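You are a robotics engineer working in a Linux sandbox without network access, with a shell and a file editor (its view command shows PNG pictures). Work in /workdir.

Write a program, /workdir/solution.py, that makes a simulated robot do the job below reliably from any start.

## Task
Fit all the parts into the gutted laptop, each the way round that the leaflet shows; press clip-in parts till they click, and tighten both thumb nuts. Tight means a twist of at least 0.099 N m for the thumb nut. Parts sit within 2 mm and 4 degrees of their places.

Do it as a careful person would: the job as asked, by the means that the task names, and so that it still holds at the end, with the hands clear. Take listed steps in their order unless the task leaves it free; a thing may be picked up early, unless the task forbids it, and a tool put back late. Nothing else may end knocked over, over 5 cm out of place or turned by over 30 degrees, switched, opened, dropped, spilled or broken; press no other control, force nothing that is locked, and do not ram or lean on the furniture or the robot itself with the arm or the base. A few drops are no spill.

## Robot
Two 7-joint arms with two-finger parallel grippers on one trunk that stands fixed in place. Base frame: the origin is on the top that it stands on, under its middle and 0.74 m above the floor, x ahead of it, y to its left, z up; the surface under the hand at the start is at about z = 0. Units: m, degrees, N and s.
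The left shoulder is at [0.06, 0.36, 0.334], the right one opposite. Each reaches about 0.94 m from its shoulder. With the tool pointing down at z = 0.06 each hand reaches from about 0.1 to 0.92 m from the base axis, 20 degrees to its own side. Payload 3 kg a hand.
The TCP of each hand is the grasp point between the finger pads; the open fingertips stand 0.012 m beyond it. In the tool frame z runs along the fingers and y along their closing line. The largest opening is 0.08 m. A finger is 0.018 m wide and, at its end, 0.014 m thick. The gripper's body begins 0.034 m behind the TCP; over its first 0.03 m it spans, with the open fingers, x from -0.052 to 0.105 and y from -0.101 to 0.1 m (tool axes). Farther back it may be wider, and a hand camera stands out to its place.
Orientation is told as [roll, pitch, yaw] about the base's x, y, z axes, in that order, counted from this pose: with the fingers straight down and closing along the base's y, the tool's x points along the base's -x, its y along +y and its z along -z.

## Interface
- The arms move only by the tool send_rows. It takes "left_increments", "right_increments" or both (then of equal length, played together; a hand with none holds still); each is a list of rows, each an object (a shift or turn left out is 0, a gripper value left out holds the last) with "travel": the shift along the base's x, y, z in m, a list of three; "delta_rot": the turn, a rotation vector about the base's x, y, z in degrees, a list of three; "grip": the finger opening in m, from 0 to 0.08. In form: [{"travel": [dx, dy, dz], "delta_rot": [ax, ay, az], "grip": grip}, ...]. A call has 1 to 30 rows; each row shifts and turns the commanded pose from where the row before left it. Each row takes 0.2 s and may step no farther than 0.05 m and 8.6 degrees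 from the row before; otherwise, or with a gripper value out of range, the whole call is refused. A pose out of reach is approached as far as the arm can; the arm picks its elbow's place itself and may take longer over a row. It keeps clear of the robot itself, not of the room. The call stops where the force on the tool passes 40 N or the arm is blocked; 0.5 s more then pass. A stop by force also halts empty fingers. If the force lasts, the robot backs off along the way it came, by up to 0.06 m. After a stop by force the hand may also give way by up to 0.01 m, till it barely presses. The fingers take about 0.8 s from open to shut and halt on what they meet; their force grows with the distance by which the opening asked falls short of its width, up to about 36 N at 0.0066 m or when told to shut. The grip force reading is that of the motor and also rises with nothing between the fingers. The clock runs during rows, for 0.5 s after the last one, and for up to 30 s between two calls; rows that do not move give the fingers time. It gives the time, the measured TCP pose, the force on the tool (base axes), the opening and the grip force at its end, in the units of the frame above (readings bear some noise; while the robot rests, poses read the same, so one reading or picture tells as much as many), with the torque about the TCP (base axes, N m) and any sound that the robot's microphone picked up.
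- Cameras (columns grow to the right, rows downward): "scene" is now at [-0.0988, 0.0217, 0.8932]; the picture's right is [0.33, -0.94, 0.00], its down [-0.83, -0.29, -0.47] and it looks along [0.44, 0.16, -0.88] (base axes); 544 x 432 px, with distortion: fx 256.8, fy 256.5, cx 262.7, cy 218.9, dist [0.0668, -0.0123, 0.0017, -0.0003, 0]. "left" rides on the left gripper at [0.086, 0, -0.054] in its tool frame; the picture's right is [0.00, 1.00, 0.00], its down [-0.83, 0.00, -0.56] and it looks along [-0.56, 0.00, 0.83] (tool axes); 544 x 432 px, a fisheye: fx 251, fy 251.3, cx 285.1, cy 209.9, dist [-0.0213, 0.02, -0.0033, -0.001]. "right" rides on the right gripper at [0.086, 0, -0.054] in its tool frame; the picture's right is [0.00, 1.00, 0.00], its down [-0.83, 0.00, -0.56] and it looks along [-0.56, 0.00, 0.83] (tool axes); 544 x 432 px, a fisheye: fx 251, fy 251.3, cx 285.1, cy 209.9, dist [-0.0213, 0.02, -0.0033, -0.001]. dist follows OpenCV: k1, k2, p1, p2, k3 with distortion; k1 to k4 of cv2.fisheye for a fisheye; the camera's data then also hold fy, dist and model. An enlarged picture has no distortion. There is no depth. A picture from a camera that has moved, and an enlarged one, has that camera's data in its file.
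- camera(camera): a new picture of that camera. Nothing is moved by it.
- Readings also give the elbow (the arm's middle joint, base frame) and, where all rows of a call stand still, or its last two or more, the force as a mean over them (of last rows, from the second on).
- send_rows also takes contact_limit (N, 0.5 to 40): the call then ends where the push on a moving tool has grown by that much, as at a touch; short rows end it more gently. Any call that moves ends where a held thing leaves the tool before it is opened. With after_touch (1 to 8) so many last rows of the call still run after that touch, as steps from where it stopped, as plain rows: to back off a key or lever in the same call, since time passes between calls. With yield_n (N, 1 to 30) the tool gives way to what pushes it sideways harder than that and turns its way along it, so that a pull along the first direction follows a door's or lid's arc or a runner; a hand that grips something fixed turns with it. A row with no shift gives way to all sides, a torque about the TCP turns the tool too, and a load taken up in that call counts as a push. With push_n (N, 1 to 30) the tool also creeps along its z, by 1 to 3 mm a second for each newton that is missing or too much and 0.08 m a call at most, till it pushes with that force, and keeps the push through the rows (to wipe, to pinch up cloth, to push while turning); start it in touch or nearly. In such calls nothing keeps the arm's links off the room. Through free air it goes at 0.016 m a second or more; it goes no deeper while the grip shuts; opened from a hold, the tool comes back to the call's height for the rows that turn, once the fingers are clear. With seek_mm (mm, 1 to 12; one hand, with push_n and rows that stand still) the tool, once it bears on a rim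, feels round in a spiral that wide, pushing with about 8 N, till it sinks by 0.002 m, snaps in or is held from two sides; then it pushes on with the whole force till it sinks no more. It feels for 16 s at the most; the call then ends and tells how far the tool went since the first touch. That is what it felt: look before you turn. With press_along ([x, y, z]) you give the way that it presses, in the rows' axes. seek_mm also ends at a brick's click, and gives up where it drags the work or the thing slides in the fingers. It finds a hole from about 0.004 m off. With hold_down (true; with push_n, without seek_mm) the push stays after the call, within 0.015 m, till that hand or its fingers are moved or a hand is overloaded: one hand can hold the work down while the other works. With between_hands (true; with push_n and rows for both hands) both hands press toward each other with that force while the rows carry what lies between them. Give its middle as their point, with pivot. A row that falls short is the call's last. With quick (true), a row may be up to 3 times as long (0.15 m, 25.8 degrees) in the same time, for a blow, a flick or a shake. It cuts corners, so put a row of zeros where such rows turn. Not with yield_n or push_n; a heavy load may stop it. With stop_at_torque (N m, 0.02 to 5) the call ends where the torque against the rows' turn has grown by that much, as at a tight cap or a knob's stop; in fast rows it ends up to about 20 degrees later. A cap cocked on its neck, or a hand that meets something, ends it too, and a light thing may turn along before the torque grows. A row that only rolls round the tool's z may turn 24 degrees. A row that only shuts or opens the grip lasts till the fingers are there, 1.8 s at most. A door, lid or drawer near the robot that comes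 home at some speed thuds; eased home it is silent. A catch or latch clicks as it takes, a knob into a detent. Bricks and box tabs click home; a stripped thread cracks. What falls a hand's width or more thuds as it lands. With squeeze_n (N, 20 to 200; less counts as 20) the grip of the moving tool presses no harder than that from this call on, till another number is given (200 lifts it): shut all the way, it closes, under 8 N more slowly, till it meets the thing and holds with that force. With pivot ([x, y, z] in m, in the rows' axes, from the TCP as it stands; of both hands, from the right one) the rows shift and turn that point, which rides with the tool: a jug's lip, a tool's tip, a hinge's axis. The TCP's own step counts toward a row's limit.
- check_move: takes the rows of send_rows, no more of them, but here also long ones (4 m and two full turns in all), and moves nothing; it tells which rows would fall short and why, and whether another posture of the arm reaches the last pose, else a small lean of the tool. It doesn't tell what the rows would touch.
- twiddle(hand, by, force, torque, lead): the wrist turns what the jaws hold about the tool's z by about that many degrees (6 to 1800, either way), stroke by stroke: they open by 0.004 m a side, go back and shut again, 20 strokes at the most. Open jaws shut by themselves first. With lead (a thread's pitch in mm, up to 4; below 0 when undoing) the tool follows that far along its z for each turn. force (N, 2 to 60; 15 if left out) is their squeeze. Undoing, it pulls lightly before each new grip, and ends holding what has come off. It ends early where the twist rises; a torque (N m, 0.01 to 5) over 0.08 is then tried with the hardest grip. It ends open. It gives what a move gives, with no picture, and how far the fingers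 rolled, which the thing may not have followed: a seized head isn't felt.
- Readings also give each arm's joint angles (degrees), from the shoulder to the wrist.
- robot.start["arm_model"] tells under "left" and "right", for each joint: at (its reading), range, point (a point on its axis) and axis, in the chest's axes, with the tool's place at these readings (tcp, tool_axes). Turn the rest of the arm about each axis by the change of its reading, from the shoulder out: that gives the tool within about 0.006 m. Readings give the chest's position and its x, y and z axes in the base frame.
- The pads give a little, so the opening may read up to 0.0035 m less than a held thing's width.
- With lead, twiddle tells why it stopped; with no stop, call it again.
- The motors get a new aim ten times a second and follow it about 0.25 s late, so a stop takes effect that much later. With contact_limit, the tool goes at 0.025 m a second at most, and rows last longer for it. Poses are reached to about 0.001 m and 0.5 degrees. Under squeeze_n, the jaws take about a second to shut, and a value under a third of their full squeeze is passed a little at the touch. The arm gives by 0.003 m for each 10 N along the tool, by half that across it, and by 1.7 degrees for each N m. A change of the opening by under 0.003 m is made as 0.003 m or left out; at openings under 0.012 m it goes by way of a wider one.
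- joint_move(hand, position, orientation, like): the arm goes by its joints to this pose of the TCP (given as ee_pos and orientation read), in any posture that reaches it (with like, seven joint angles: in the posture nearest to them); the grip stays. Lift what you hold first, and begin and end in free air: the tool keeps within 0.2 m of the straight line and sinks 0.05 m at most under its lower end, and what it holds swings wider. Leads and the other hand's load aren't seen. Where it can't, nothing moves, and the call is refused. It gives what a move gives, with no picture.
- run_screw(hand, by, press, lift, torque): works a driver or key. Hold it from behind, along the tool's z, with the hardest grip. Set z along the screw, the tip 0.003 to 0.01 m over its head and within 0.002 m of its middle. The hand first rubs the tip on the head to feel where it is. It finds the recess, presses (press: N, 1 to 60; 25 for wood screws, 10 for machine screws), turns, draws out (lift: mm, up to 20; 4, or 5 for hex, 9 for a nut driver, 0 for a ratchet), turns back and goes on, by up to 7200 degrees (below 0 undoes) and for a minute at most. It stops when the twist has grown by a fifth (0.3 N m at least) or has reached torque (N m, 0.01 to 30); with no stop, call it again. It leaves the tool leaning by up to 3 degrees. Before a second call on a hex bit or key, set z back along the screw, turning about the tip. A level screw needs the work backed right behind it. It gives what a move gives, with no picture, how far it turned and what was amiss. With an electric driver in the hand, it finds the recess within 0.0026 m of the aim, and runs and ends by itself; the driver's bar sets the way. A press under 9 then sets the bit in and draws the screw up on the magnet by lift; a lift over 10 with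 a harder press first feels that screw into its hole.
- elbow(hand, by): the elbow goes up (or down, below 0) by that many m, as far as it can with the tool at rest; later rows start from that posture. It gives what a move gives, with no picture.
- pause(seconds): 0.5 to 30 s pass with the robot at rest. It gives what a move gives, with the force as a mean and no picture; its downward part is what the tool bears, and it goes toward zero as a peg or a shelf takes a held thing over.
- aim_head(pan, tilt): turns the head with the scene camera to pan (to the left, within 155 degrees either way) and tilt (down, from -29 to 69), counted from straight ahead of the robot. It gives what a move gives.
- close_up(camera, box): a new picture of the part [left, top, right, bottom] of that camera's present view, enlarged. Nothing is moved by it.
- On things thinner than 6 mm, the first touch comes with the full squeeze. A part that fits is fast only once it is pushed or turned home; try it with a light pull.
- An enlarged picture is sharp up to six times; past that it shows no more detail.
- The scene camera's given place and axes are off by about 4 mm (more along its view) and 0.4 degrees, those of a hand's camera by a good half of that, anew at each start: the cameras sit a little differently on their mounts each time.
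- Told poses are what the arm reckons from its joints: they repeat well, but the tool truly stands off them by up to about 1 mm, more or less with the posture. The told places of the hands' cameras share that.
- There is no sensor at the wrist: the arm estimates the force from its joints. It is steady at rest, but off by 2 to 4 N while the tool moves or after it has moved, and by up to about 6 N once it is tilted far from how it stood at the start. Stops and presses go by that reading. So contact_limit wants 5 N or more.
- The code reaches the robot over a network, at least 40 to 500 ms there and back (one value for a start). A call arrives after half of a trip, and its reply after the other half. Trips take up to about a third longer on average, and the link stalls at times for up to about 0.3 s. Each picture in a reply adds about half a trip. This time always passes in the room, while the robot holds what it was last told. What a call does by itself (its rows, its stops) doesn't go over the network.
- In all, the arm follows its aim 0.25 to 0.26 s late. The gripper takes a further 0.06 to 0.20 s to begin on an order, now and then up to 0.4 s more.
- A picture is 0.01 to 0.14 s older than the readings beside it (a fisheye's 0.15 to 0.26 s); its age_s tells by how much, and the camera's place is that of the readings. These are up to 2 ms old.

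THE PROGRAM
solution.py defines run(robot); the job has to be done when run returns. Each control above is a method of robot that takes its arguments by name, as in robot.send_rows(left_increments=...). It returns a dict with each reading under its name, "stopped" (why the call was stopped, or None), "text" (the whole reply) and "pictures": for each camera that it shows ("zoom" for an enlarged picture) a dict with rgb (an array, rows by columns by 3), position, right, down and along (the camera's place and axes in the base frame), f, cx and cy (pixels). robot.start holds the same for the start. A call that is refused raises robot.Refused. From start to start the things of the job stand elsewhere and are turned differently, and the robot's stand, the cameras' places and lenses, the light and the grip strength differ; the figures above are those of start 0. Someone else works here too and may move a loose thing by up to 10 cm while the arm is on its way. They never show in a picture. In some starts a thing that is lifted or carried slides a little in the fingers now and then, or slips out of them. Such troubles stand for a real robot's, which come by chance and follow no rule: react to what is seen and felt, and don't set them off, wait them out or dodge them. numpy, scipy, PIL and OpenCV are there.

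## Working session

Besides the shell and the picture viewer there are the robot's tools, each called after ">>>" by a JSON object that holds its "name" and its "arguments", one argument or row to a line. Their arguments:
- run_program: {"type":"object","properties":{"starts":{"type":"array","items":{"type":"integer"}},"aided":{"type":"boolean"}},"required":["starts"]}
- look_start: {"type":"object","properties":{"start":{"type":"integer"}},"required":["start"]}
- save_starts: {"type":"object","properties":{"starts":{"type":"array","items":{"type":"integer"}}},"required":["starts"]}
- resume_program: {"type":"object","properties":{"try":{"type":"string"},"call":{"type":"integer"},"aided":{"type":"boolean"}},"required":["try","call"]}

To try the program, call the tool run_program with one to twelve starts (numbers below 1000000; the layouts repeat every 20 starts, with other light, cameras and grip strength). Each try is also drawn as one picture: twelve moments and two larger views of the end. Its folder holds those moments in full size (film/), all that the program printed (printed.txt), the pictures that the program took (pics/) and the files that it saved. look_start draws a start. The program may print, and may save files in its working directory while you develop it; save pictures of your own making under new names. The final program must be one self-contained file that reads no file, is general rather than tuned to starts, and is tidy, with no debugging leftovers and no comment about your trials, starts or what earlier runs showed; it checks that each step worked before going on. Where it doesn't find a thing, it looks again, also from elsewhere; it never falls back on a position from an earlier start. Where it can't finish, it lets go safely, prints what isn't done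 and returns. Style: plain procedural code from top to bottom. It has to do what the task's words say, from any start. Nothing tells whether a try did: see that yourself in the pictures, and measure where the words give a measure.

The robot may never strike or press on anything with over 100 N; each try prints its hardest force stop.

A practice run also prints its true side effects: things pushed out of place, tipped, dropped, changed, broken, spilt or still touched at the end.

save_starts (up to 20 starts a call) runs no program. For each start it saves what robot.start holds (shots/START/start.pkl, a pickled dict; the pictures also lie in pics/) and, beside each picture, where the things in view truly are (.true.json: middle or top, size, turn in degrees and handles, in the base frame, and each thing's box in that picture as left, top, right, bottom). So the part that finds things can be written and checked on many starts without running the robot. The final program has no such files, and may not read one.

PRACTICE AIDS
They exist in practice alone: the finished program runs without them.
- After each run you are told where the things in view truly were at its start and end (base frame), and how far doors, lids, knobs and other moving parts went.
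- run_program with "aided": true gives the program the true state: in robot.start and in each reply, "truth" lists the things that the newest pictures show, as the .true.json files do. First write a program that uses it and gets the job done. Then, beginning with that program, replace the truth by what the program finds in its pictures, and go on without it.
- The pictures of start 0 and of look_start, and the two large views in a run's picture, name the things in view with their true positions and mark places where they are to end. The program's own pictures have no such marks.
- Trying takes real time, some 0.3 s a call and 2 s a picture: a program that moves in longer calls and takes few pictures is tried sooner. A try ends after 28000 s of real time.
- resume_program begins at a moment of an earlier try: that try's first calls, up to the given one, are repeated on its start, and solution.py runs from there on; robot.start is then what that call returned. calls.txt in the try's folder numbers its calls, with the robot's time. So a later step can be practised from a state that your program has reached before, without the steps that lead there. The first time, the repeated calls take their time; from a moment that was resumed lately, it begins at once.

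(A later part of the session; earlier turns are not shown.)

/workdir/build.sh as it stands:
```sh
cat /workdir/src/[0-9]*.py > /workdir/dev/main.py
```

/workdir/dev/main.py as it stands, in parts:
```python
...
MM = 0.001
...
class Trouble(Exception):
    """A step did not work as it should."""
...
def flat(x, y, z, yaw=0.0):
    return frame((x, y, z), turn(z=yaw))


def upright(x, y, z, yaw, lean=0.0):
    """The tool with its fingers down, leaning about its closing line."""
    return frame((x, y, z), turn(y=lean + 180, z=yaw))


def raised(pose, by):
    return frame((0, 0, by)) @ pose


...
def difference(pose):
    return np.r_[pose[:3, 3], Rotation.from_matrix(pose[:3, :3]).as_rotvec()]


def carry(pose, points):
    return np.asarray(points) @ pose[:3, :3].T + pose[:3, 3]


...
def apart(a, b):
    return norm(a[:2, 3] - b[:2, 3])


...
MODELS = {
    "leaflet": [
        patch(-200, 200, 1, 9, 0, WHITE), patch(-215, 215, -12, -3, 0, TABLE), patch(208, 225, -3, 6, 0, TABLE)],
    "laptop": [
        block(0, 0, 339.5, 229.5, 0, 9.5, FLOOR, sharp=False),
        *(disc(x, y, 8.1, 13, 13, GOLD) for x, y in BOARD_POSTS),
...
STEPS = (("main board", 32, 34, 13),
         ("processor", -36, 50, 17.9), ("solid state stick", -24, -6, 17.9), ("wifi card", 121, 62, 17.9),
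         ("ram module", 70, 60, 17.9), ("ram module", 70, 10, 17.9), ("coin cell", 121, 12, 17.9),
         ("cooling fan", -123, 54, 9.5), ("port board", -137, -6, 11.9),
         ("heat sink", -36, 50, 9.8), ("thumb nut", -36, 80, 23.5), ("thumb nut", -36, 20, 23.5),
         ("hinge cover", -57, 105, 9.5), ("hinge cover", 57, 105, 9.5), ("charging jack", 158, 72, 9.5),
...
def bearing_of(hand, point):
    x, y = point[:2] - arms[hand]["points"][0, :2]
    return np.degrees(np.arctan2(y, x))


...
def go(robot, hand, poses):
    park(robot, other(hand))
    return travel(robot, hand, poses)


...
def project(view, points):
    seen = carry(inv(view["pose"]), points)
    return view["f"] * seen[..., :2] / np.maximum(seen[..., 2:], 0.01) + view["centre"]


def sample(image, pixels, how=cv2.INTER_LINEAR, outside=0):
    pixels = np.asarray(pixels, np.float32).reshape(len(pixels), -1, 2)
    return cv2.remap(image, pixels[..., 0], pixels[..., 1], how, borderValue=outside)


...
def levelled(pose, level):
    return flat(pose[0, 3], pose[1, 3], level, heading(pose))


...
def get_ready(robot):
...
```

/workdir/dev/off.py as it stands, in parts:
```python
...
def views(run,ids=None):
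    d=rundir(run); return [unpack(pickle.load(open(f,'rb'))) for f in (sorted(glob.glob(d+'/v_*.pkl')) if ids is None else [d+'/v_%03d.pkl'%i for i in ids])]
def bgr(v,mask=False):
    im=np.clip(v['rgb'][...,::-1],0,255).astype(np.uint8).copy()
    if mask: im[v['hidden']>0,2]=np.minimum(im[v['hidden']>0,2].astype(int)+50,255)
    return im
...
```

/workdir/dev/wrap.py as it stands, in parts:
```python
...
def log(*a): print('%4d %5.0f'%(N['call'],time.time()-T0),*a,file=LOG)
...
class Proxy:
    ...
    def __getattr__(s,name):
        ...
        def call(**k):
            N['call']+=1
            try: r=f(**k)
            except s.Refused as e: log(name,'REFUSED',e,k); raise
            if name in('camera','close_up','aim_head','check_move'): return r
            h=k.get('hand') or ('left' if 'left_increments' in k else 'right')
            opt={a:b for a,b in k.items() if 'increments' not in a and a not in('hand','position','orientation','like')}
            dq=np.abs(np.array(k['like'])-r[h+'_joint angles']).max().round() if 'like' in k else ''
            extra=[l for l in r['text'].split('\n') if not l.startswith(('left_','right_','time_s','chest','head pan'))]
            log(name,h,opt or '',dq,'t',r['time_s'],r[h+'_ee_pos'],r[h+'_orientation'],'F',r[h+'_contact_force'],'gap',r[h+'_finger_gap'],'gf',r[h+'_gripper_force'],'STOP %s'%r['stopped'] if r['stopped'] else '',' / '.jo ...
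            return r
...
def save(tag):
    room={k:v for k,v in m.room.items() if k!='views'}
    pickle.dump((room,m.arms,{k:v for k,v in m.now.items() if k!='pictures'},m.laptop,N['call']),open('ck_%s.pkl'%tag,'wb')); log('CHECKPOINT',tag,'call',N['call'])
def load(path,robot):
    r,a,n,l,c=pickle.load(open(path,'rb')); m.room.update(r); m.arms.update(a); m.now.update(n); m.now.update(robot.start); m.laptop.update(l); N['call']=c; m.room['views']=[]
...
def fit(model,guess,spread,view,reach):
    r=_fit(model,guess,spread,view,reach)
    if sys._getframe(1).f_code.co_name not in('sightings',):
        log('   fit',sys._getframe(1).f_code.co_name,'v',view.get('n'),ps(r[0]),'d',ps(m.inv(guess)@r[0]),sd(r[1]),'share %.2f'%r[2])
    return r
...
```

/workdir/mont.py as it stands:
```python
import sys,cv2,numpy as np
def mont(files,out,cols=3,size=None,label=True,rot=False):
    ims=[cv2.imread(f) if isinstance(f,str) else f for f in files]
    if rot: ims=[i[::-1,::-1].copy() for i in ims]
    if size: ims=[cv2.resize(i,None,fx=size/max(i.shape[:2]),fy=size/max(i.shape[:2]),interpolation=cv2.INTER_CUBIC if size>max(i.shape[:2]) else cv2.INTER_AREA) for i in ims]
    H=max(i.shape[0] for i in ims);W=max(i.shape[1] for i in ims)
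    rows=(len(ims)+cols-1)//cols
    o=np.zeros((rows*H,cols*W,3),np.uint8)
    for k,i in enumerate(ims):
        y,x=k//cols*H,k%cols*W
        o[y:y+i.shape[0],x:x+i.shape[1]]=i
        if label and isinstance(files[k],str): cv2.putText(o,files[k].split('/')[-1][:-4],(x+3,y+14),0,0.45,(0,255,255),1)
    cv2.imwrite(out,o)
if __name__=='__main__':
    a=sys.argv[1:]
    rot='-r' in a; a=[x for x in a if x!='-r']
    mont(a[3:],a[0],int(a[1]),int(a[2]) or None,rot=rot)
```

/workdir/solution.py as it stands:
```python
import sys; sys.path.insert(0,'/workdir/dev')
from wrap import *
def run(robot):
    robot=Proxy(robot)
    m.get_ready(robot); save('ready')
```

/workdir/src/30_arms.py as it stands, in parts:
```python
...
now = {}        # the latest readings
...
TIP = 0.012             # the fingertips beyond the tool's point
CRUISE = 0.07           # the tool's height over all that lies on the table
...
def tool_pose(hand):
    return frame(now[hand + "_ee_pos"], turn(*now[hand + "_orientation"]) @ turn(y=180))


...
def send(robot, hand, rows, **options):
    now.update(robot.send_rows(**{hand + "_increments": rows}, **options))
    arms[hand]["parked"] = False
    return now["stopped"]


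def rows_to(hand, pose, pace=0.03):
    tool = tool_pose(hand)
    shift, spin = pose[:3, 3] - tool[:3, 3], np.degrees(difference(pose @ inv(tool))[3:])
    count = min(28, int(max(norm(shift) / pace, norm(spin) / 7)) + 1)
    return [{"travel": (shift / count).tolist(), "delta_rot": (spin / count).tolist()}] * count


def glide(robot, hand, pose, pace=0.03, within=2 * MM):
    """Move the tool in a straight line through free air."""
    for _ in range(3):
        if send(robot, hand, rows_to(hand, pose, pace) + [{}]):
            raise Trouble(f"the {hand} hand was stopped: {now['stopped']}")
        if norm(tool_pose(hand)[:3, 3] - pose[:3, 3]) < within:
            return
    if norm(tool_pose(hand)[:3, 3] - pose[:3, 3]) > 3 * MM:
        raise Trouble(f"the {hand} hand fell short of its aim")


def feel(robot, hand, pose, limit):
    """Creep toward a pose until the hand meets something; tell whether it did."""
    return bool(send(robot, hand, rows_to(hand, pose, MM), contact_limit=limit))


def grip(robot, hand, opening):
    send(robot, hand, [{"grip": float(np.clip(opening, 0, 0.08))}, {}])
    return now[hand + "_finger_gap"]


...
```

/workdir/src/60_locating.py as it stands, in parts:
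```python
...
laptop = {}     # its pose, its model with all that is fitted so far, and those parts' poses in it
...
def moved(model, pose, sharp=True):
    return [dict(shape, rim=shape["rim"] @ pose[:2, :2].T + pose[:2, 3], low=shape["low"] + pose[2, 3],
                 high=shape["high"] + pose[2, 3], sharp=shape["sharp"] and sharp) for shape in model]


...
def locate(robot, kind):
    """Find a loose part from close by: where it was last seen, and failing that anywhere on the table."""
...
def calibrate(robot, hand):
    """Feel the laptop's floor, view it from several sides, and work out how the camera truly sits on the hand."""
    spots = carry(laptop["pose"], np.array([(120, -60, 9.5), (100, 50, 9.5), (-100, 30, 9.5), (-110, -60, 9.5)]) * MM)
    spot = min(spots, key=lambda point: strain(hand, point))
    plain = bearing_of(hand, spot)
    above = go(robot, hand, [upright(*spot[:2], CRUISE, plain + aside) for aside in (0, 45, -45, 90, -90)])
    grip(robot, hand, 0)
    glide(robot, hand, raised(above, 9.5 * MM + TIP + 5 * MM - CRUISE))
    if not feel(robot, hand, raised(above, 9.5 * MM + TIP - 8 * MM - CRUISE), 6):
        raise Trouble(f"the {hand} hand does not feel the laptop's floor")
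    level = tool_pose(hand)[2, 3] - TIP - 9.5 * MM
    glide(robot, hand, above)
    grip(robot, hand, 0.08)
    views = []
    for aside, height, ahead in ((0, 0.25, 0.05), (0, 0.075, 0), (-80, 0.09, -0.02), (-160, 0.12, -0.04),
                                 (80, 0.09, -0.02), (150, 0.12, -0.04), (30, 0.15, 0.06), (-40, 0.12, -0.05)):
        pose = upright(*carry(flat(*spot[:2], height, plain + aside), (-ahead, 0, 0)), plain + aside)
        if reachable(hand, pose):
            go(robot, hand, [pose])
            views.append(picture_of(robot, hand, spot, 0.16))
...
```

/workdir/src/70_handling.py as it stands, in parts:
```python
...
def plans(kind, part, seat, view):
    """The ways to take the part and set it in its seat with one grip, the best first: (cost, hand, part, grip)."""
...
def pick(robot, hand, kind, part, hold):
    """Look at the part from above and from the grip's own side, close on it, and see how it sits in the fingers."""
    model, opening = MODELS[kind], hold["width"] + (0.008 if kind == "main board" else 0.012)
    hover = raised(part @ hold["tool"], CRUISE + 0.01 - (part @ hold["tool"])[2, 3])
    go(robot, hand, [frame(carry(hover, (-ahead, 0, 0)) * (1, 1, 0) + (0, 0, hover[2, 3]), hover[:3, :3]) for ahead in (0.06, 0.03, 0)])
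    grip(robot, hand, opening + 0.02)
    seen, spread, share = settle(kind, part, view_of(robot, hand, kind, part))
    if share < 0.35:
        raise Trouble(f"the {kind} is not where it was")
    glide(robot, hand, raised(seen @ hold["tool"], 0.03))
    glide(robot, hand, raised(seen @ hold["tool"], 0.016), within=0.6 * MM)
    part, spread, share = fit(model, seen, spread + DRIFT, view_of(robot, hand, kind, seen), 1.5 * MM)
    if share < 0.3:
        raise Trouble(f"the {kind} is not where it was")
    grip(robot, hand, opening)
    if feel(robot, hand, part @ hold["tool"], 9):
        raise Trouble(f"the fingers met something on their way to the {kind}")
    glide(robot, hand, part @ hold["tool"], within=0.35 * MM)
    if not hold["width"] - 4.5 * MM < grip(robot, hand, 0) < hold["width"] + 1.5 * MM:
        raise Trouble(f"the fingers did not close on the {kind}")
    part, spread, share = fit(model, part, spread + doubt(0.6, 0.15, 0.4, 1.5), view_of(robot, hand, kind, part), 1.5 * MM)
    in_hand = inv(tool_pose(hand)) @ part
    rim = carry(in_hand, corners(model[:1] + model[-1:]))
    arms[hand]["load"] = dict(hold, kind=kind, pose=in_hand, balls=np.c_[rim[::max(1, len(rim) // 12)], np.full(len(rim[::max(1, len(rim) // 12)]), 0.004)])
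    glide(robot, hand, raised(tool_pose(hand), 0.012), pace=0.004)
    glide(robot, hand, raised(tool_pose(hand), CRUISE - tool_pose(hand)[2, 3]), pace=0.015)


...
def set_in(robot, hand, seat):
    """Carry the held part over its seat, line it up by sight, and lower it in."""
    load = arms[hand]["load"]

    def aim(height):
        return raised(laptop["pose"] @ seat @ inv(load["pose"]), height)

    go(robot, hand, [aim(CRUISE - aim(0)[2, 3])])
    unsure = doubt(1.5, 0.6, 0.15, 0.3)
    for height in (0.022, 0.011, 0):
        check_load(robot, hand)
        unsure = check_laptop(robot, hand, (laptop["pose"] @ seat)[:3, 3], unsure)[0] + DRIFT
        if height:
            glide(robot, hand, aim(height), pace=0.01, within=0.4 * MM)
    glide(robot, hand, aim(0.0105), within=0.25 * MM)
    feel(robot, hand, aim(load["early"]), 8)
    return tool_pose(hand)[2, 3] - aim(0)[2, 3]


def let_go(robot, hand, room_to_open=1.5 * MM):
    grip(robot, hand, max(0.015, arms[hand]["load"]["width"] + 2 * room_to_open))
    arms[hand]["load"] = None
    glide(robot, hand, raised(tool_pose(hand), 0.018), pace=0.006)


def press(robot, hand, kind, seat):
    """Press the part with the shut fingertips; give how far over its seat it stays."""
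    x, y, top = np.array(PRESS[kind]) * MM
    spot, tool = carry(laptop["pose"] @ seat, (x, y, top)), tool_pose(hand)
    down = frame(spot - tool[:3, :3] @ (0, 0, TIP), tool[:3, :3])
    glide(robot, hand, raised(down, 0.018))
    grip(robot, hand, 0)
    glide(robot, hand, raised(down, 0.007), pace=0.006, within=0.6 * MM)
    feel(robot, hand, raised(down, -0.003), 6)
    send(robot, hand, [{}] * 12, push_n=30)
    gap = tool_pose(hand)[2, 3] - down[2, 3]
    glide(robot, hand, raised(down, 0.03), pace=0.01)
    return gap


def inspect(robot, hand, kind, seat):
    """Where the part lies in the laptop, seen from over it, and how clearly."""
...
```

```bash
cd /workdir; sed -n '46,200p' runs/019_start0/log.txt | cut -c1-260; cat runs/019_start0/printed.txt
```

```text
  52    65 send_rows right {'contact_limit': 6}  t 116.8 [0.2883, 0.1832, 0.0265] [-0.3, -0.1, 67.2] F [-0.9, 2.6, 0.7] gap 0.0 gf 27.6 STOP stopped in row 2 (right hand): the force on the tool changed by as much as was asked; the commanded pose now lies on th
  53    65 send_rows right   t 118.1 [0.2872, 0.184, 0.0704] [0.2, 0.1, 67.6] F [-1.8, -2.0, -0.2] gap 0.0 gf 27.8  right joints allow a turn about the tool's z of: [150.0, -240.0]
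  54    66 send_rows right   t 120.1 [0.2872, 0.1841, 0.0702] [0.2, 0.1, 67.6] F [-1.9, -2.1, -0.2] gap 0.0796 gf 0.0  right joints allow a turn about the tool's z of: [150.0, -240.0]
  55    66 joint_move right  4.0 t 121.9 [0.2686, 0.138, 0.2498] [0.0, 0.0, 67.1] F [-0.1, 0.0, -1.2] gap 0.0796 gf 0.0  
  56    67 picture 12 right [0.288 0.184 0.004] 0.16
  57    67 joint_move right  2.0 t 124.0 [0.2872, 0.1841, 0.0752] [0.0, 0.3, 67.1] F [-1.7, 0.0, -0.9] gap 0.0796 gf 0.0  
  58    67 picture 13 right [0.288 0.184 0.004] 0.16
  59    68 joint_move right  0.0 t 127.1 [0.3066, 0.1796, 0.0898] [0.0, 0.0, -12.7] F [0.5, 1.2, -2.0] gap 0.0796 gf 0.0  
  60    69 picture 14 right [0.288 0.184 0.004] 0.16
  61    70 joint_move right  4.0 t 135.0 [0.2854, 0.1439, 0.1203] [0.0, -0.1, -92.8] F [-1.6, 0.3, -2.2] gap 0.0796 gf 0.0  
  62    71 picture 15 right [0.288 0.184 0.004] 0.16
  63    72 joint_move right  2.0 t 139.2 [0.2705, 0.1952, 0.0903] [-0.1, 0.0, 147.3] F [0.8, 0.6, -0.8] gap 0.0796 gf 0.1  
  64    72 picture 16 right [0.288 0.184 0.004] 0.16
  65    73 joint_move right  3.0 t 142.2 [0.2556, 0.1599, 0.1197] [0.2, 0.1, -142.8] F [-0.2, 0.0, -1.1] gap 0.0796 gf 0.1  
  66    73 picture 17 right [0.288 0.184 0.004] 0.16
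  67    74 joint_move right  2.0 t 146.3 [0.2945, 0.1243, 0.1504] [-0.1, 0.1, 97.4] F [-1.7, 0.3, -2.3] gap 0.0796 gf 0.0  
  68    75 picture 18 right [0.288 0.184 0.004] 0.16
  69    75 joint_move right  1.0 t 149.3 [0.3318, 0.2068, 0.1201] [-0.1, 0.0, 27.1] F [-0.8, -1.4, 1.3] gap 0.0796 gf 0.1  
  70    76 picture 19 right [0.288 0.184 0.004] 0.16
  70    76    fit calibrate v 12 (332.31 311.05 0.80 | -0.05 0.20 -85.37) d (-3.48 -5.65 -4.20 | -0.05 0.20 0.19) ±(0.22 0.14 0.49 | 0.23 0.16 0.06) share 0.96
  70    76    fit calibrate v 13 (332.93 310.36 0.77 | -0.03 0.29 -85.37) d (-2.75 -5.08 -4.23 | -0.03 0.29 0.19) ±(0.14 0.12 0.41 | 0.15 0.20 0.06) share 0.97
  70    76    fit calibrate v 14 (338.78 314.21 0.26 | 0.10 0.18 -85.35) d (-6.14 1.05 -4.74 | 0.10 0.18 0.21) ±(0.18 0.12 0.37 | 0.15 0.15 0.08) share 0.96
  70    76    fit calibrate v 15 (344.15 309.18 -0.14 | -0.01 0.01 -85.39) d (-0.71 6.01 -5.14 | -0.01 0.01 0.17) ±(0.12 0.16 0.32 | 0.18 0.17 0.08) share 0.99
  70    76    fit calibrate v 16 (335.61 303.13 -0.23 | -0.17 0.17 -85.35) d (4.67 -2.97 -5.23 | -0.17 0.17 0.20) ±(0.07 0.20 0.36 | 0.22 0.13 0.07) share 0.96
  70    76    fit calibrate v 17 (342.46 304.59 -0.37 | -0.10 0.04 -85.43) d (3.74 3.98 -5.37 | -0.10 0.04 0.13) ±(0.27 0.28 0.46 | 0.26 0.23 0.13) share 0.98
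  70    76    fit calibrate v 18 (332.55 307.87 1.01 | -0.14 0.34 -85.34) d (-0.30 -5.65 -3.99 | -0.14 0.34 0.22) ±(0.23 0.13 0.27 | 0.17 0.15 0.07) share 0.96
  70    76    fit calibrate v 19 (335.08 313.60 0.50 | 0.09 0.28 -85.33) d (-5.82 -2.69 -4.50 | 0.09 0.28 0.23) ±(0.10 0.11 0.24 | 0.18 0.09 0.05) share 0.90
  70    76    fit calibrate v 12 (338.29 308.86 5.11 | 0.00 0.04 -85.46) d (-0.16 -0.19 0.11 | 0.00 0.04 -0.02) ±(0.22 0.14 0.48 | 0.22 0.16 0.06) share 0.96
  70    76    fit calibrate v 13 (338.72 308.79 5.31 | -0.00 0.12 -85.47) d (-0.05 0.23 0.31 | -0.00 0.12 -0.03) ±(0.14 0.12 0.40 | 0.15 0.19 0.06) share 0.97
  70    76    fit calibrate v 14 (338.45 308.34 4.83 | -0.03 0.12 -85.42) d (0.37 -0.07 -0.17 | -0.03 0.12 0.02) ±(0.18 0.12 0.36 | 0.15 0.15 0.07) share 0.97
  70    76    fit calibrate v 15 (338.56 308.77 5.09 | -0.08 0.12 -85.47) d (-0.05 0.07 0.09 | -0.08 0.12 -0.03) ±(0.12 0.16 0.32 | 0.17 0.17 0.08) share 0.99
  70    77    fit calibrate v 16 (338.32 308.23 4.81 | -0.06 0.15 -85.46) d (0.47 -0.21 -0.19 | -0.06 0.15 -0.02) ±(0.07 0.20 0.36 | 0.22 0.13 0.07) share 0.95
  70    77    fit calibrate v 17 (338.61 308.70 4.94 | -0.02 0.14 -85.50) d (0.02 0.11 -0.06 | -0.02 0.14 -0.06) ±(0.26 0.27 0.45 | 0.26 0.22 0.12) share 0.98
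  70    77    fit calibrate v 18 (338.61 309.09 5.53 | -0.04 0.18 -85.43) d (-0.36 0.15 0.53 | -0.04 0.18 0.01) ±(0.23 0.13 0.27 | 0.17 0.15 0.07) share 0.96
  70    77    fit calibrate v 19 (338.44 308.69 5.01 | -0.00 0.13 -85.42) d (0.02 -0.05 0.01 | -0.00 0.13 0.02) ±(0.10 0.11 0.24 | 0.18 0.09 0.05) share 0.89
  70    77    fit calibrate v 12 (338.24 308.82 5.10 | 0.00 0.03 -85.45) d (-0.11 -0.20 0.10 | 0.00 0.03 -0.02) ±(0.22 0.14 0.48 | 0.22 0.16 0.06) share 0.96
  70    77    fit calibrate v 13 (338.69 308.81 5.33 | -0.01 0.10 -85.46) d (-0.06 0.24 0.33 | -0.01 0.10 -0.03) ±(0.14 0.12 0.40 | 0.15 0.19 0.06) share 0.97
  70    77    fit calibrate v 14 (338.43 308.36 4.84 | -0.04 0.11 -85.41) d (0.37 -0.05 -0.16 | -0.04 0.11 0.02) ±(0.18 0.12 0.37 | 0.15 0.15 0.07) share 0.97
  70    77    fit calibrate v 15 (338.54 308.79 5.19 | -0.08 0.14 -85.46) d (-0.06 0.10 0.19 | -0.08 0.14 -0.03) ±(0.12 0.16 0.32 | 0.17 0.17 0.08) share 0.99
  70    77    fit calibrate v 16 (338.29 308.23 4.87 | -0.05 0.15 -85.45) d (0.48 -0.19 -0.13 | -0.05 0.15 -0.02) ±(0.07 0.20 0.36 | 0.22 0.13 0.07) share 0.95
  70    77    fit calibrate v 17 (338.59 308.72 5.04 | -0.01 0.15 -85.49) d (0.02 0.14 0.04 | -0.01 0.15 -0.07) ±(0.26 0.27 0.45 | 0.26 0.22 0.12) share 0.98
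  70    77    fit calibrate v 18 (338.58 309.07 5.53 | -0.03 0.16 -85.42) d (-0.33 0.16 0.53 | -0.03 0.16 0.01) ±(0.23 0.13 0.27 | 0.17 0.15 0.07) share 0.96
  70    77    fit calibrate v 19 (338.41 308.69 5.02 | -0.01 0.12 -85.41) d (0.03 -0.05 0.02 | -0.01 0.12 0.01) ±(0.10 0.11 0.24 | 0.18 0.09 0.05) share 0.89
  70    77 <calibrate 20.4s ('right', '(-5.33 3.98 -3.69 | 0.20 -0.14 0.00)', '(338.44 308.73 5.00 | 0.00 0.00 -85.42)')
  71    78 joint_move right  1.0 t 153.9 [0.5533, -0.0652, 0.1898] [-0.2, -0.1, 3.1] F [-2.1, -0.3, -1.1] gap 0.0796 gf 0.1  
  72    79 joint_move right  6.0 t 156.0 [0.565, -0.3846, 0.2602] [-0.1, 0.0, -21.4] F [-1.0, -0.4, -0.7] gap 0.0796 gf 0.0  
  73    79 joint_move right  1.0 t 158.7 [0.4022, -0.6118, 0.3295] [-0.4, 0.1, -45.7] F [-0.2, -1.0, -0.4] gap 0.0796 gf 0.0  
  74    80 joint_move right  1.0 t 160.5 [0.1733, -0.6697, 0.3999] [0.2, -0.1, -70.0] F [0.3, -0.9, -1.0] gap 0.0796 gf 0.1  
  75    80 joint_move left  1.0 t 164.1 [0.3968, 0.2131, 0.0702] [0.1, 0.3, -23.5] F [0.4, 1.7, 0.4] gap 0.08 gf 0.1  
  76    81 send_rows left   t 165.9 [0.3969, 0.2133, 0.0703] [0.1, 0.2, -23.4] F [0.3, 1.8, 0.2] gap 0.0 gf 27.9  left joints allow a turn about the tool's z of: [260.0, -170.0]
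  77    81 send_rows left   t 167.2 [0.3966, 0.2129, 0.0259] [-0.2, -0.3, -23.9] F [-0.6, 0.5, 0.9] gap 0.0 gf 27.5  left joints allow a turn about the tool's z of: [260.0, -170.0]
  78    82 send_rows left {'contact_limit': 6}  t 169.0 [0.3966, 0.2131, 0.0229] [-0.2, -0.3, -23.9] F [0.4, 1.5, 0.6] gap 0.0 gf 27.8 STOP stopped in row 5 (left hand): the force on the tool changed by as much as was asked; the commanded pose now lies on the 
  79    82 send_rows left   t 170.4 [0.3955, 0.2125, 0.0703] [0.1, 0.1, -23.5] F [0.6, 0.3, -1.5] gap 0.0 gf 28.5  left joints allow a turn about the tool's z of: [260.0, -170.0]
  80    82 send_rows left   t 172.3 [0.3955, 0.2125, 0.0701] [0.1, 0.1, -23.5] F [0.5, 0.3, -1.5] gap 0.08 gf 0.1  left joints allow a turn about the tool's z of: [260.0, -170.0]
  81    83 joint_move left  1.0 t 174.5 [0.3513, 0.233, 0.2499] [0.1, 0.1, -23.5] F [0.5, 0.4, -3.0] gap 0.08 gf 0.0  
  82    83 picture 20 left [0.396 0.213 0.014] 0.16
  83    84 joint_move left  1.0 t 177.8 [0.3966, 0.2129, 0.0753] [0.1, 0.1, -23.5] F [-0.5, 1.2, 0.3] gap 0.08 gf 0.0  
  84    85 picture 21 left [0.396 0.213 0.014] 0.16
  85    85 joint_move left  7.0 t 180.9 [0.3914, 0.1939, 0.0899] [-0.1, 0.0, -103.6] F [0.6, 1.0, -1.6] gap 0.08 gf 0.0  
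  86    86 picture 22 left [0.396 0.213 0.014] 0.16
  87    86 joint_move left  2.0 t 184.2 [0.3562, 0.2158, 0.12] [0.2, 0.2, 176.6] F [0.8, -0.2, -2.1] gap 0.08 gf 0.1  
  88    87 picture 23 left [0.396 0.213 0.014] 0.16
  89    88 joint_move left  7.0 t 191.0 [0.4075, 0.2298, 0.0903] [0.2, 0.1, 56.3] F [-0.7, -0.1, -0.9] gap 0.08 gf 0.0  
  90    89 picture 24 left [0.396 0.213 0.014] 0.16
  91    90 joint_move left  10.0 t 195.5 [0.4064, 0.2484, 0.1055] [3.4, 2.5, -88.3] F [-0.4, 0.1, -1.8] gap 0.08 gf 0.1  
  92    91 joint_move left  1.0 t 199.6 [0.3719, 0.2457, 0.1199] [-0.1, 0.0, 126.3] F [2.9, 0.0, -1.3] gap 0.08 gf 0.1  
  93    91 picture 25 left [0.396 0.213 0.014] 0.16
  94    92 joint_move left  1.0 t 203.5 [0.3583, 0.218, 0.1347] [0.9, -0.9, -113.9] F [0.8, 1.2, -1.5] gap 0.08 gf 0.0  
  95    93 joint_move left  2.0 t 207.1 [0.3366, 0.2064, 0.1496] [-0.2, 0.3, 6.4] F [1.7, 1.4, -1.0] gap 0.08 gf 0.0  
  96    93 picture 26 left [0.396 0.213 0.014] 0.16
  97    94 joint_move left  3.0 t 210.2 [0.4183, 0.1682, 0.12] [0.1, -0.1, -63.8] F [0.1, -0.3, -1.1] gap 0.08 gf 0.1  
  98    95 picture 27 left [0.396 0.213 0.014] 0.16
  98    95    fit calibrate v 20 (338.17 306.99 -3.60 | -0.15 0.31 -85.56) d (1.71 -0.41 -5.00 | -0.15 0.31 -0.14) ±(0.16 0.17 0.31 | 0.19 0.19 0.08) share 0.98
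  98    95    fit calibrate v 21 (338.88 306.35 -2.76 | -0.23 0.24 -85.66) d (2.41 0.25 -4.16 | -0.23 0.24 -0.24) ±(0.21 0.26 0.27 | 0.12 0.12 0.12) share 0.89
  98    95    fit calibrate v 22 (335.52 306.78 -3.37 | 0.08 0.09 -85.51) d (1.71 -3.07 -4.77 | 0.08 0.09 -0.08) ±(0.13 0.14 0.44 | 0.08 0.18 0.07) share 0.98
  98    95    fit calibrate v 23 (335.33 310.03 -3.32 | 0.09 0.05 -85.50) d (-1.54 -3.00 -4.72 | 0.09 0.05 -0.08) ±(0.11 0.10 0.21 | 0.12 0.09 0.05) share 0.89
  98    95    fit calibrate v 24 (339.95 309.73 -2.64 | -0.13 0.20 -85.62) d (-0.87 1.59 -4.04 | -0.13 0.20 -0.20) ±(0.07 0.13 0.26 | 0.18 0.09 0.06) share 0.95
  98    95    fit calibrate v 25 (336.75 310.65 -3.51 | -0.20 -0.02 -85.52) d (-2.05 -1.54 -4.91 | -0.20 -0.02 -0.10) ±(0.07 0.10 0.21 | 0.13 0.11 0.04) share 0.95
  98    95    fit calibrate v 26 (339.90 307.20 -3.30 | -0.13 0.13 -85.67) d (1.64 1.33 -4.70 | -0.13 0.13 -0.25) ±(0.16 0.24 0.36 | 0.19 0.12 0.09) share 0.93
  98    95    fit calibrate v 27 (336.78 306.25 -2.94 | -0.05 0.21 -85.53) d (2.34 -1.86 -4.34 | -0.05 0.21 -0.11) ±(0.16 0.18 0.37 | 0.16 0.19 0.08) share 0.98
  98    95    fit calibrate v 20 (336.75 308.69 0.99 | -0.11 0.19 -85.40) d (-0.28 -0.26 -0.41 | -0.11 0.19 0.01) ±(0.16 0.17 0.30 | 0.19 0.18 0.07) share 0.98
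  98    95    fit calibrate v 21 (337.25 308.37 1.71 | -0.18 0.10 -85.50) d (0.08 0.22 0.31 | -0.18 0.10 -0.08) ±(0.20 0.26 0.27 | 0.12 0.11 0.11) share 0.89
  98    95    fit calibrate v 22 (337.14 308.35 1.34 | -0.05 0.02 -85.35) d (0.10 0.10 -0.06 | -0.05 0.02 0.06) ±(0.13 0.14 0.43 | 0.08 0.17 0.07) share 0.98
  98    95    fit calibrate v 23 (337.06 308.49 1.65 | -0.01 0.16 -85.35) d (-0.06 0.03 0.25 | -0.01 0.16 0.07) ±(0.11 0.09 0.21 | 0.12 0.09 0.05) share 0.90
  98    95    fit calibrate v 24 (337.39 308.57 1.98 | 0.01 0.21 -85.47) d (-0.11 0.37 0.58 | 0.01 0.21 -0.05) ±(0.07 0.13 0.26 | 0.18 0.09 0.06) share 0.95
  98    95    fit calibrate v 25 (336.70 308.05 1.34 | -0.16 0.10 -85.37) d (0.35 -0.36 -0.06 | -0.16 0.10 0.04) ±(0.07 0.10 0.21 | 0.13 0.11 0.04) share 0.95
  98    95    fit calibrate v 26 (337.52 308.31 1.29 | -0.03 0.04 -85.51) d (0.16 0.48 -0.11 | -0.03 0.04 -0.10) ±(0.16 0.24 0.35 | 0.19 0.12 0.09) share 0.93
  98    95    fit calibrate v 27 (336.71 308.47 1.55 | -0.09 0.09 -85.37) d (-0.07 -0.31 0.15 | -0.09 0.09 0.04) ±(0.15 0.17 0.36 | 0.16 0.18 0.08) share 0.98
  98    96    fit calibrate v 20 (336.74 308.67 0.99 | -0.11 0.19 -85.40) d (-0.26 -0.26 -0.41 | -0.11 0.19 0.01) ±(0.16 0.17 0.30 | 0.19 0.18 0.07) share 0.98
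  98    96    fit calibrate v 21 (337.24 308.38 1.70 | -0.18 0.09 -85.49) d (0.07 0.22 0.30 | -0.18 0.09 -0.08) ±(0.20 0.26 0.27 | 0.12 0.11 0.11) share 0.89
  98    96    fit calibrate v 22 (337.14 308.35 1.36 | -0.06 0.02 -85.35) d (0.09 0.12 -0.04 | -0.06 0.02 0.06) ±(0.13 0.14 0.43 | 0.08 0.17 0.07) share 0.98
  98    96    fit calibrate v 23 (337.05 308.48 1.67 | -0.01 0.17 -85.35) d (-0.05 0.04 0.27 | -0.01 0.17 0.06) ±(0.11 0.09 0.21 | 0.12 0.09 0.05) share 0.90
  98    96    fit calibrate v 24 (337.37 308.57 1.98 | 0.02 0.21 -85.46) d (-0.11 0.36 0.58 | 0.02 0.21 -0.05) ±(0.07 0.13 0.26 | 0.18 0.09 0.06) share 0.95
  98    96    fit calibrate v 25 (336.69 308.04 1.35 | -0.16 0.10 -85.37) d (0.36 -0.36 -0.05 | -0.16 0.10 0.04) ±(0.07 0.10 0.21 | 0.13 0.11 0.04) share 0.95
  98    96    fit calibrate v 26 (337.51 308.31 1.29 | -0.03 0.03 -85.51) d (0.15 0.48 -0.11 | -0.03 0.03 -0.10) ±(0.16 0.24 0.35 | 0.19 0.12 0.09) share 0.93
  98    96    fit calibrate v 27 (336.71 308.47 1.55 | -0.10 0.08 -85.37) d (-0.07 -0.31 0.15 | -0.10 0.08 0.04) ±(0.15 0.17 0.36 | 0.16 0.18 0.08) share 0.98
  98    96 <calibrate 18.7s ('left', '(1.54 0.59 -5.15 | -0.11 -0.01 -0.20)', '(337.02 308.43 1.40 | 0.00 0.00 -85.41)')
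  98    96 CHECKPOINT ready call 98
```

```bash
cd /workdir; sed -n '40,46p' runs/019_start0/log.txt | cut -c1-700; grep -n "push_n\|contact_limit" -r runs/00*/solution.py runs/01*/solution.py | head -20
```

```text
  46    62 joint_move right  1.0 t 106.1 [0.3797, -0.6183, 0.2879] [-0.1, -0.3, -39.0] F [-1.1, 0.4, -1.4] gap 0.08 gf 0.1  
  47    63 joint_move right  4.0 t 108.1 [0.5441, -0.3899, 0.2149] [-0.3, -0.1, -3.8] F [-2.0, -0.2, -1.1] gap 0.08 gf 0.0  
  48    63 joint_move right  1.0 t 110.2 [0.5222, -0.0722, 0.1423] [-0.1, 0.1, 32.1] F [-1.7, -0.8, -1.2] gap 0.08 gf 0.1  
  49    64 joint_move right  1.0 t 112.3 [0.2873, 0.1844, 0.0704] [0.1, 0.1, 67.2] F [-0.4, -0.5, -0.8] gap 0.08 gf 0.1  
  50    64 send_rows right   t 114.3 [0.287, 0.1844, 0.0703] [0.2, 0.1, 67.2] F [-0.5, -0.5, -0.6] gap 0.0 gf 28.4  right joints allow a turn about the tool's z of: [150.0, -240.0]
  51    65 send_rows right   t 115.6 [0.2884, 0.1827, 0.0265] [-0.3, -0.1, 67.2] F [0.7, 2.7, 0.4] gap 0.0 gf 28.2  right joints allow a turn about the tool's z of: [150.0, -250.0]
  52    65 send_rows right {'contact_limit': 6}  t 116.8 [0.2883, 0.1832, 0.0265] [-0.3, -0.1, 67.2] F [-0.9, 2.6, 0.7] gap 0.0 gf 27.6 STOP stopped in row 2 (right hand): the force on the tool changed by as much as was asked; the commanded pose now lies on the row's line, as far along as the tool got right joints allow a turn about the tool's z of: [150.0, -250.0] / stopped in row 2 (right hand): the force on the tool changed by as much as was asked; the commanded pose now lies on the row's line, as far along as the tool got
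runs/008_start0/solution.py:19:    r=b.send(h,[{'travel':[0,0,-0.002]}]*14,contact_limit=6); b.show(h,'touch'); print(r['text'])
runs/008_start0/solution.py:22:    r=b.send(h,[{}]*5,push_n=20); b.show(h,'push'); print(r['text'])
```

```bash
cd /workdir; python - <<'E'
import re
p='src/30_arms.py'; s=open(p).read()
old=s[s.index('def glide('):s.index('def grip(')]
new='''def glide(robot, hand, pose, pace=0.03):
    """Move the tool in a straight line through free air."""
    for _ in range(3):
        if send(robot, hand, rows_to(hand, pose, pace) + [{}]):
            raise Trouble(f"the {hand} hand was stopped: {now['stopped']}")
        if norm(tool_pose(hand)[:3, 3] - pose[:3, 3]) < 3 * MM:
            return
    raise Trouble(f"the {hand} hand fell short of its aim")


def astray(hand, pose, lever):
    """How far off its line, at the worst, anything is that rides within this reach of the tool's point."""
    tool = tool_pose(hand)
    return apart(tool, pose) + lever * abs(difference(pose @ inv(tool))[5])


def lower(robot, hand, pose, step=2.5 * MM, steer=True):
    """Lower the tool in small steps, held to the pose's line, till it is there or is held up; give the height left."""
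    asked = tool_pose(hand)[2, 3]
    while True:
        left, lag = tool_pose(hand)[2, 3] - pose[2, 3], tool_pose(hand)[2, 3] - asked
        if left < 0.25 * MM or lag > 2.5 * MM:
            return left
        row = rows_to(hand, raised(pose, left))[0] if steer else {"travel": [0, 0, 0]}
        row["travel"][2] = -max(min(left, step), 0.5 * MM)
        asked += row["travel"][2]
        if send(robot, hand, [row, {}]):
            raise Trouble(f"the {hand} hand was stopped: {now['stopped']}")


'''
s=s.replace(old,new); open(p,'w').write(s)
p='src/60_locating.py'; s=open(p).read()
old=s[s.index('    glide(robot, hand, raised(above, 9.5 * MM + TIP + 5'):s.index('    glide(robot, hand, above)')]
new='''    floor = raised(above, 9.5 * MM + TIP - CRUISE)
    glide(robot, hand, raised(floor, 6 * MM))
    level = lower(robot, hand, raised(floor, -4 * MM), steer=False) - 4 * MM
    if abs(level) > 3 * MM:
        raise Trouble(f"the {hand} hand does not feel the laptop's floor")
'''
s=s.replace(old,new); open(p,'w').write(s)
p='src/70_handling.py'; s=open(p).read()
s=s.replace('''    glide(robot, hand, raised(seen @ hold["tool"], 0.016), within=0.6 * MM)
''','''    lower(robot, hand, raised(seen @ hold["tool"], 0.016), 7 * MM)
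''')
s=s.replace('''    if feel(robot, hand, part @ hold["tool"], 9):
        raise Trouble(f"the fingers met something on their way to the {kind}")
    glide(robot, hand, part @ hold["tool"], within=0.35 * MM)
''','''    if lower(robot, hand, part @ hold["tool"], 4 * MM) > 0.8 * MM:
        raise Trouble(f"the fingers met something on their way to the {kind}")
''')
s=s.replace('''            glide(robot, hand, aim(height), pace=0.01, within=0.4 * MM)
    glide(robot, hand, aim(0.0105), within=0.25 * MM)
    feel(robot, hand, aim(load["early"]), 8)
    return tool_pose(hand)[2, 3] - aim(0)[2, 3]
''','''            glide(robot, hand, aim(height + 8 * MM), pace=0.01) if height > 0.02 else None
            lower(robot, hand, aim(height), 4 * MM)
    lower(robot, hand, aim(4 * MM), 1.5 * MM)
    return lower(robot, hand, aim(load["early"]), 1.5 * MM, steer=False) + load["early"]
''')
s=s.replace('''    glide(robot, hand, raised(down, 0.007), pace=0.006, within=0.6 * MM)
    feel(robot, hand, raised(down, -0.003), 6)
''','''    lower(robot, hand, raised(down, 6 * MM), 6 * MM)
    lower(robot, hand, raised(down, -2 * MM), steer=False)
''')
open(p,'w').write(s)
p='dev/wrap.py'; s=open(p).read()
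s=s.replace("""not l.startswith(('left_','right_','time_s','chest','head pan'))]""","""not l.startswith(('left_','right_','time_s','chest','head pan','stopped in')) and 'joints allow' not in l]""")
s=s.replace("""r[h+'_ee_pos'],r[h+'_orientation'],'F',r[h+'_contact_force'],""","""'(%.1f %.1f %.1f)'%tuple(np.array(r[h+'_ee_pos'])*1e3),r[h+'_orientation'],'F',r[h+'_contact_force'],""")
s=s.replace("""            log(name,h,opt""","""            rows=k.get(h+'_increments')
            if rows: dq=np.round(np.sum([x.get('travel',[0,0,0]) for x in rows],0)*1e3,1).tolist(),np.round(np.sum([x.get('delta_rot',[0,0,0]) for x in rows],0),1).tolist()
            log(name[:4],h[0],opt""")
s=s.replace("if sys._getframe(1).f_code.co_name not in('sightings',):","if sys._getframe(1).f_code.co_name not in('sightings','calibrate'):")
open(p,'w').write(s)
E
cat > solution.py <<'E'
import sys; sys.path.insert(0,'/workdir/dev')
from wrap import *
def run(robot):
    robot=Proxy(robot)
    m.get_ready(robot); save('ready')
    for n,(kind,x,y,z) in enumerate(m.STEPS[:1]):
        seat=m.flat(x*m.MM,y*m.MM,z*m.MM)
        part,view=m.locate(robot,kind)
        _,hand,part,hold=m.plans(kind,part,m.laptop['pose']@seat,view)[0]
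        m.pick(robot,hand,kind,part,hold); save('picked%d'%n)
        m.set_in(robot,hand,seat); save('in%d'%n)
        m.let_go(robot,hand)
        m.press(robot,hand,kind,seat)
        pose,share=m.inspect(robot,hand,kind,seat)
        m.laptop['model']+=m.moved(m.MODELS[kind],pose); m.laptop['fitted'].append((kind,pose)); save('done%d'%n)
E
sh build.sh
```

```text
(no output)
```

>>> {"name": "run_program", "arguments": {
  "starts": [0]
}}

```text
start 0: the program crashed; ended at 119 s after 53 calls; force stops 0; side effects: lap case is still touched; picture: runs/020_start0/film.png
truly, at the start (base frame, m): gutted laptop middle [0.338, 0.308, 0.009], turned -85.0 degrees; main board middle [0.189, 0.72, 0.018], turned 116.0 degrees; heat sink middle [0.376, 0.605, 0.009], turned -77.0 degrees; cooling fan middle [0.371, 0.789, 0.005], turned -166.0 degrees; port board middle [0.431, -0.2, 0.005], turned 54.0 degrees; laptop speaker middle [0.427, -0.115, 0.005], turned -104.0 degrees; laptop speaker middle [0.459, -0.012, 0.005], turned -17.0 degrees; processor middle [0.27, -0.03, 0.015], turned -93.0 degrees; ram module middle [0.267, 0.044, 0.016], turned -93.0 degrees; ram module middle [0.329, 0.041, 0.016], turned -93.0 degrees; solid state stick middle [0.327, -0.057, 0.016], turned -93.0 degrees; wifi card middle [0.267, -0.09, 0.016], turned -93.0 degrees; coin cell middle [0.319, -0.129, 0.016], turned -93.0 degrees; thumb nut middle [0.195, -0.165, 0.005], turned 28.0 degrees; charging jack middle [0.451, 0.104, 0.006], turned 8.0 degrees; hinge cover middle [0.127, 0.151, 0.005], turned -150.0 degrees
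truly, at the end (base frame, m): gutted laptop middle [0.338, 0.308, 0.009], turned -85.0 degrees; main board middle [0.189, 0.72, 0.018], turned 116.0 degrees; heat sink middle [0.376, 0.605, 0.009], turned -77.0 degrees; cooling fan middle [0.371, 0.789, 0.005], turned -166.0 degrees; port board middle [0.431, -0.2, 0.005], turned 54.0 degrees; laptop speaker middle [0.427, -0.115, 0.005], turned -104.0 degrees; laptop speaker middle [0.459, -0.012, 0.005], turned -17.0 degrees; processor middle [0.27, -0.03, 0.015], turned -93.0 degrees; ram module middle [0.267, 0.044, 0.016], turned -93.0 degrees; ram module middle [0.329, 0.041, 0.016], turned -93.0 degrees; solid state stick middle [0.327, -0.057, 0.016], turned -93.0 degrees; wifi card middle [0.267, -0.09, 0.016], turned -93.0 degrees; coin cell middle [0.319, -0.129, 0.016], turned -93.0 degrees; thumb nut middle [0.195, -0.165, 0.005], turned 28.0 degrees; charging jack middle [0.451, 0.104, 0.006], turned 8.0 degrees; hinge cover middle [0.127, 0.151, 0.005], turned -150.0 degrees
Traceback (most recent call last):
  File "solution.py", line 5, in run
    m.get_ready(robot); save('ready')
    ~~~~~~~~~~~^^^^^^^
  File "/workdir/dev/main.py", line 1131, in get_ready
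    calibrate(robot, hand)
    ~~~~~~~~~^^^^^^^^^^^^^
  File "/workdir/dev/wrap.py", line 45, in g
    try: r=f(*a,**k)
           ~^^^^^^^^
  File "/workdir/dev/main.py", line 928, in calibrate
    raise Trouble(f"the {hand} hand does not feel the laptop's floor")
main.Trouble: the right hand does not feel the laptop's floor
```

```bash
cd /workdir; tail -7 runs/020_start0/log.txt | cut -c1-300
```

```text
  48    58 join r  1.0 t 110.8 (522.2 -72.7 142.5) [-0.4, -0.2, 31.8] F [-0.4, -0.3, -0.6] gap 0.08 gf 0.0  
  49    58 join r  1.0 t 112.8 (287.6 183.2 70.1) [0.2, -0.1, 67.3] F [-0.1, -0.4, -0.7] gap 0.08 gf 0.0  
  50    59 send r  ([0.0, 0.0, 0.0], [0, 0, 0]) t 115.5 (288.0 184.0 69.8) [0.2, -0.1, 67.3] F [0.8, 0.9, -0.4] gap 0.0 gf 27.6  
  51    59 send r  ([-0.2, -0.2, -42.3], [-0.2, -0.1, -0.0]) t 116.8 (287.9 183.5 27.5) [0.0, 0.3, 67.3] F [-0.9, 1.9, 0.3] gap 0.0 gf 27.8  
  52    59 send r  ([0.0, 0.0, -2.5], [0, 0, 0]) t 118.0 (287.9 183.4 26.5) [0.0, 0.2, 67.3] F [-1.3, 1.2, 3.2] gap 0.0 gf 28.2  
  53    60 send r  ([0.0, 0.0, -2.5], [0, 0, 0]) t 119.2 (287.8 183.5 26.1) [-0.3, 0.2, 67.2] F [-2.6, -1.2, 8.7] gap 0.0 gf 27.8  
  53    60 <calibrate TROUBLE the right hand does not feel the laptop's floor
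```

```bash
cd /workdir/dev; cat > t_a.py <<'E'
from off import *
r,a,n,l,c=pickle.load(open('/workdir/runs/019_start0/ck_ready.pkl','rb'))
v=views('019_start0',[20])[0]; v['pose']=v['told']@a['left']['mount']
x,y=np.meshgrid(np.arange(-180,180,0.3),np.arange(125,-125,-0.3))
im=sample(bgr(v),project(v,carry(l['pose'],np.dstack([x,y,0*x+9.5])*MM)))
cv2.imwrite('/tmp/a.png',im)
E
python t_a.py
```

```text
(no output)
```

View /tmp/a.png

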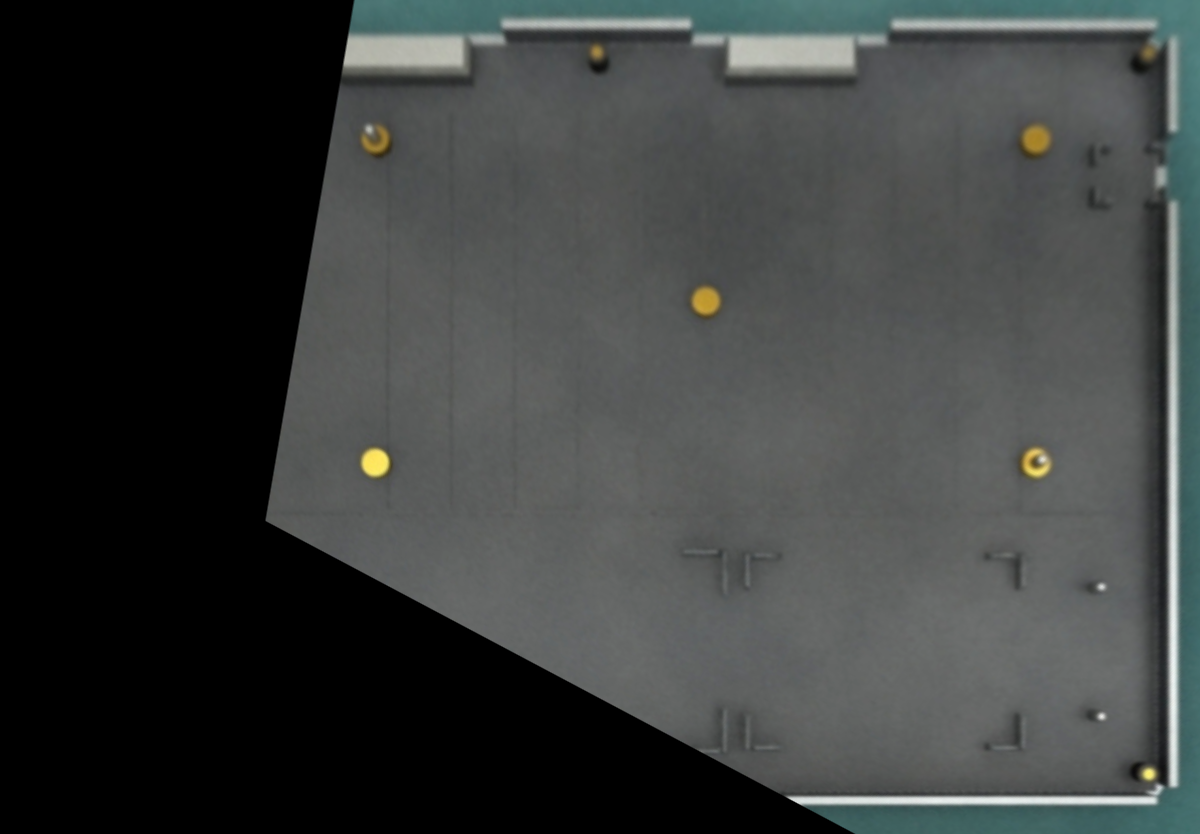

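```bash
cd /workdir; cat > solution.py <<'E'
import sys; sys.path.insert(0,'/workdir/dev')
from wrap import *
def run(robot):
    robot=Proxy(robot); load('/workdir/runs/019_start0/ck_ready.pkl',robot)
    MM=m.MM
    for hand,spots in (('left',[('floor',85,-70,9.5),('floor',85,35,9.5),('floor',-15,35,9.5),('floor',-44,-70,9.5),('post',32,34,13),('ridge',41,-48,13),('wall',60,-114,17.5),('hingeblock',57,105,18),('table',60,-145,0),('table',200,30,0)]),('right',[('floor',85,-70,9.5),('floor',85,35,9.5),('table',60,-145,0),('table',200,30,0)])):
      for name,x,y,z in spots:
        p=m.carry(m.levelled(m.laptop['pose'],0),np.array([x,y,z])*MM)
        above=m.go(robot,hand,[m.upright(*p[:2],m.CRUISE,m.bearing_of(hand,p)+a) for a in(0,45,-45)])
        if m.now[hand+'_finger_gap']>0.01: m.grip(robot,hand,0)
        fl=m.raised(above,p[2]+m.TIP-m.CRUISE)
        m.glide(robot,hand,m.raised(fl,6*MM))
        l=m.lower(robot,hand,m.raised(fl,-4*MM),steer=False)
        print(hand,name,x,y,'tip z %.1f'%((m.tool_pose(hand)[2,3]-m.TIP)*1e3),m.now[hand+'_contact_force'])
        m.glide(robot,hand,above)
E
```

```text
(no output)
```

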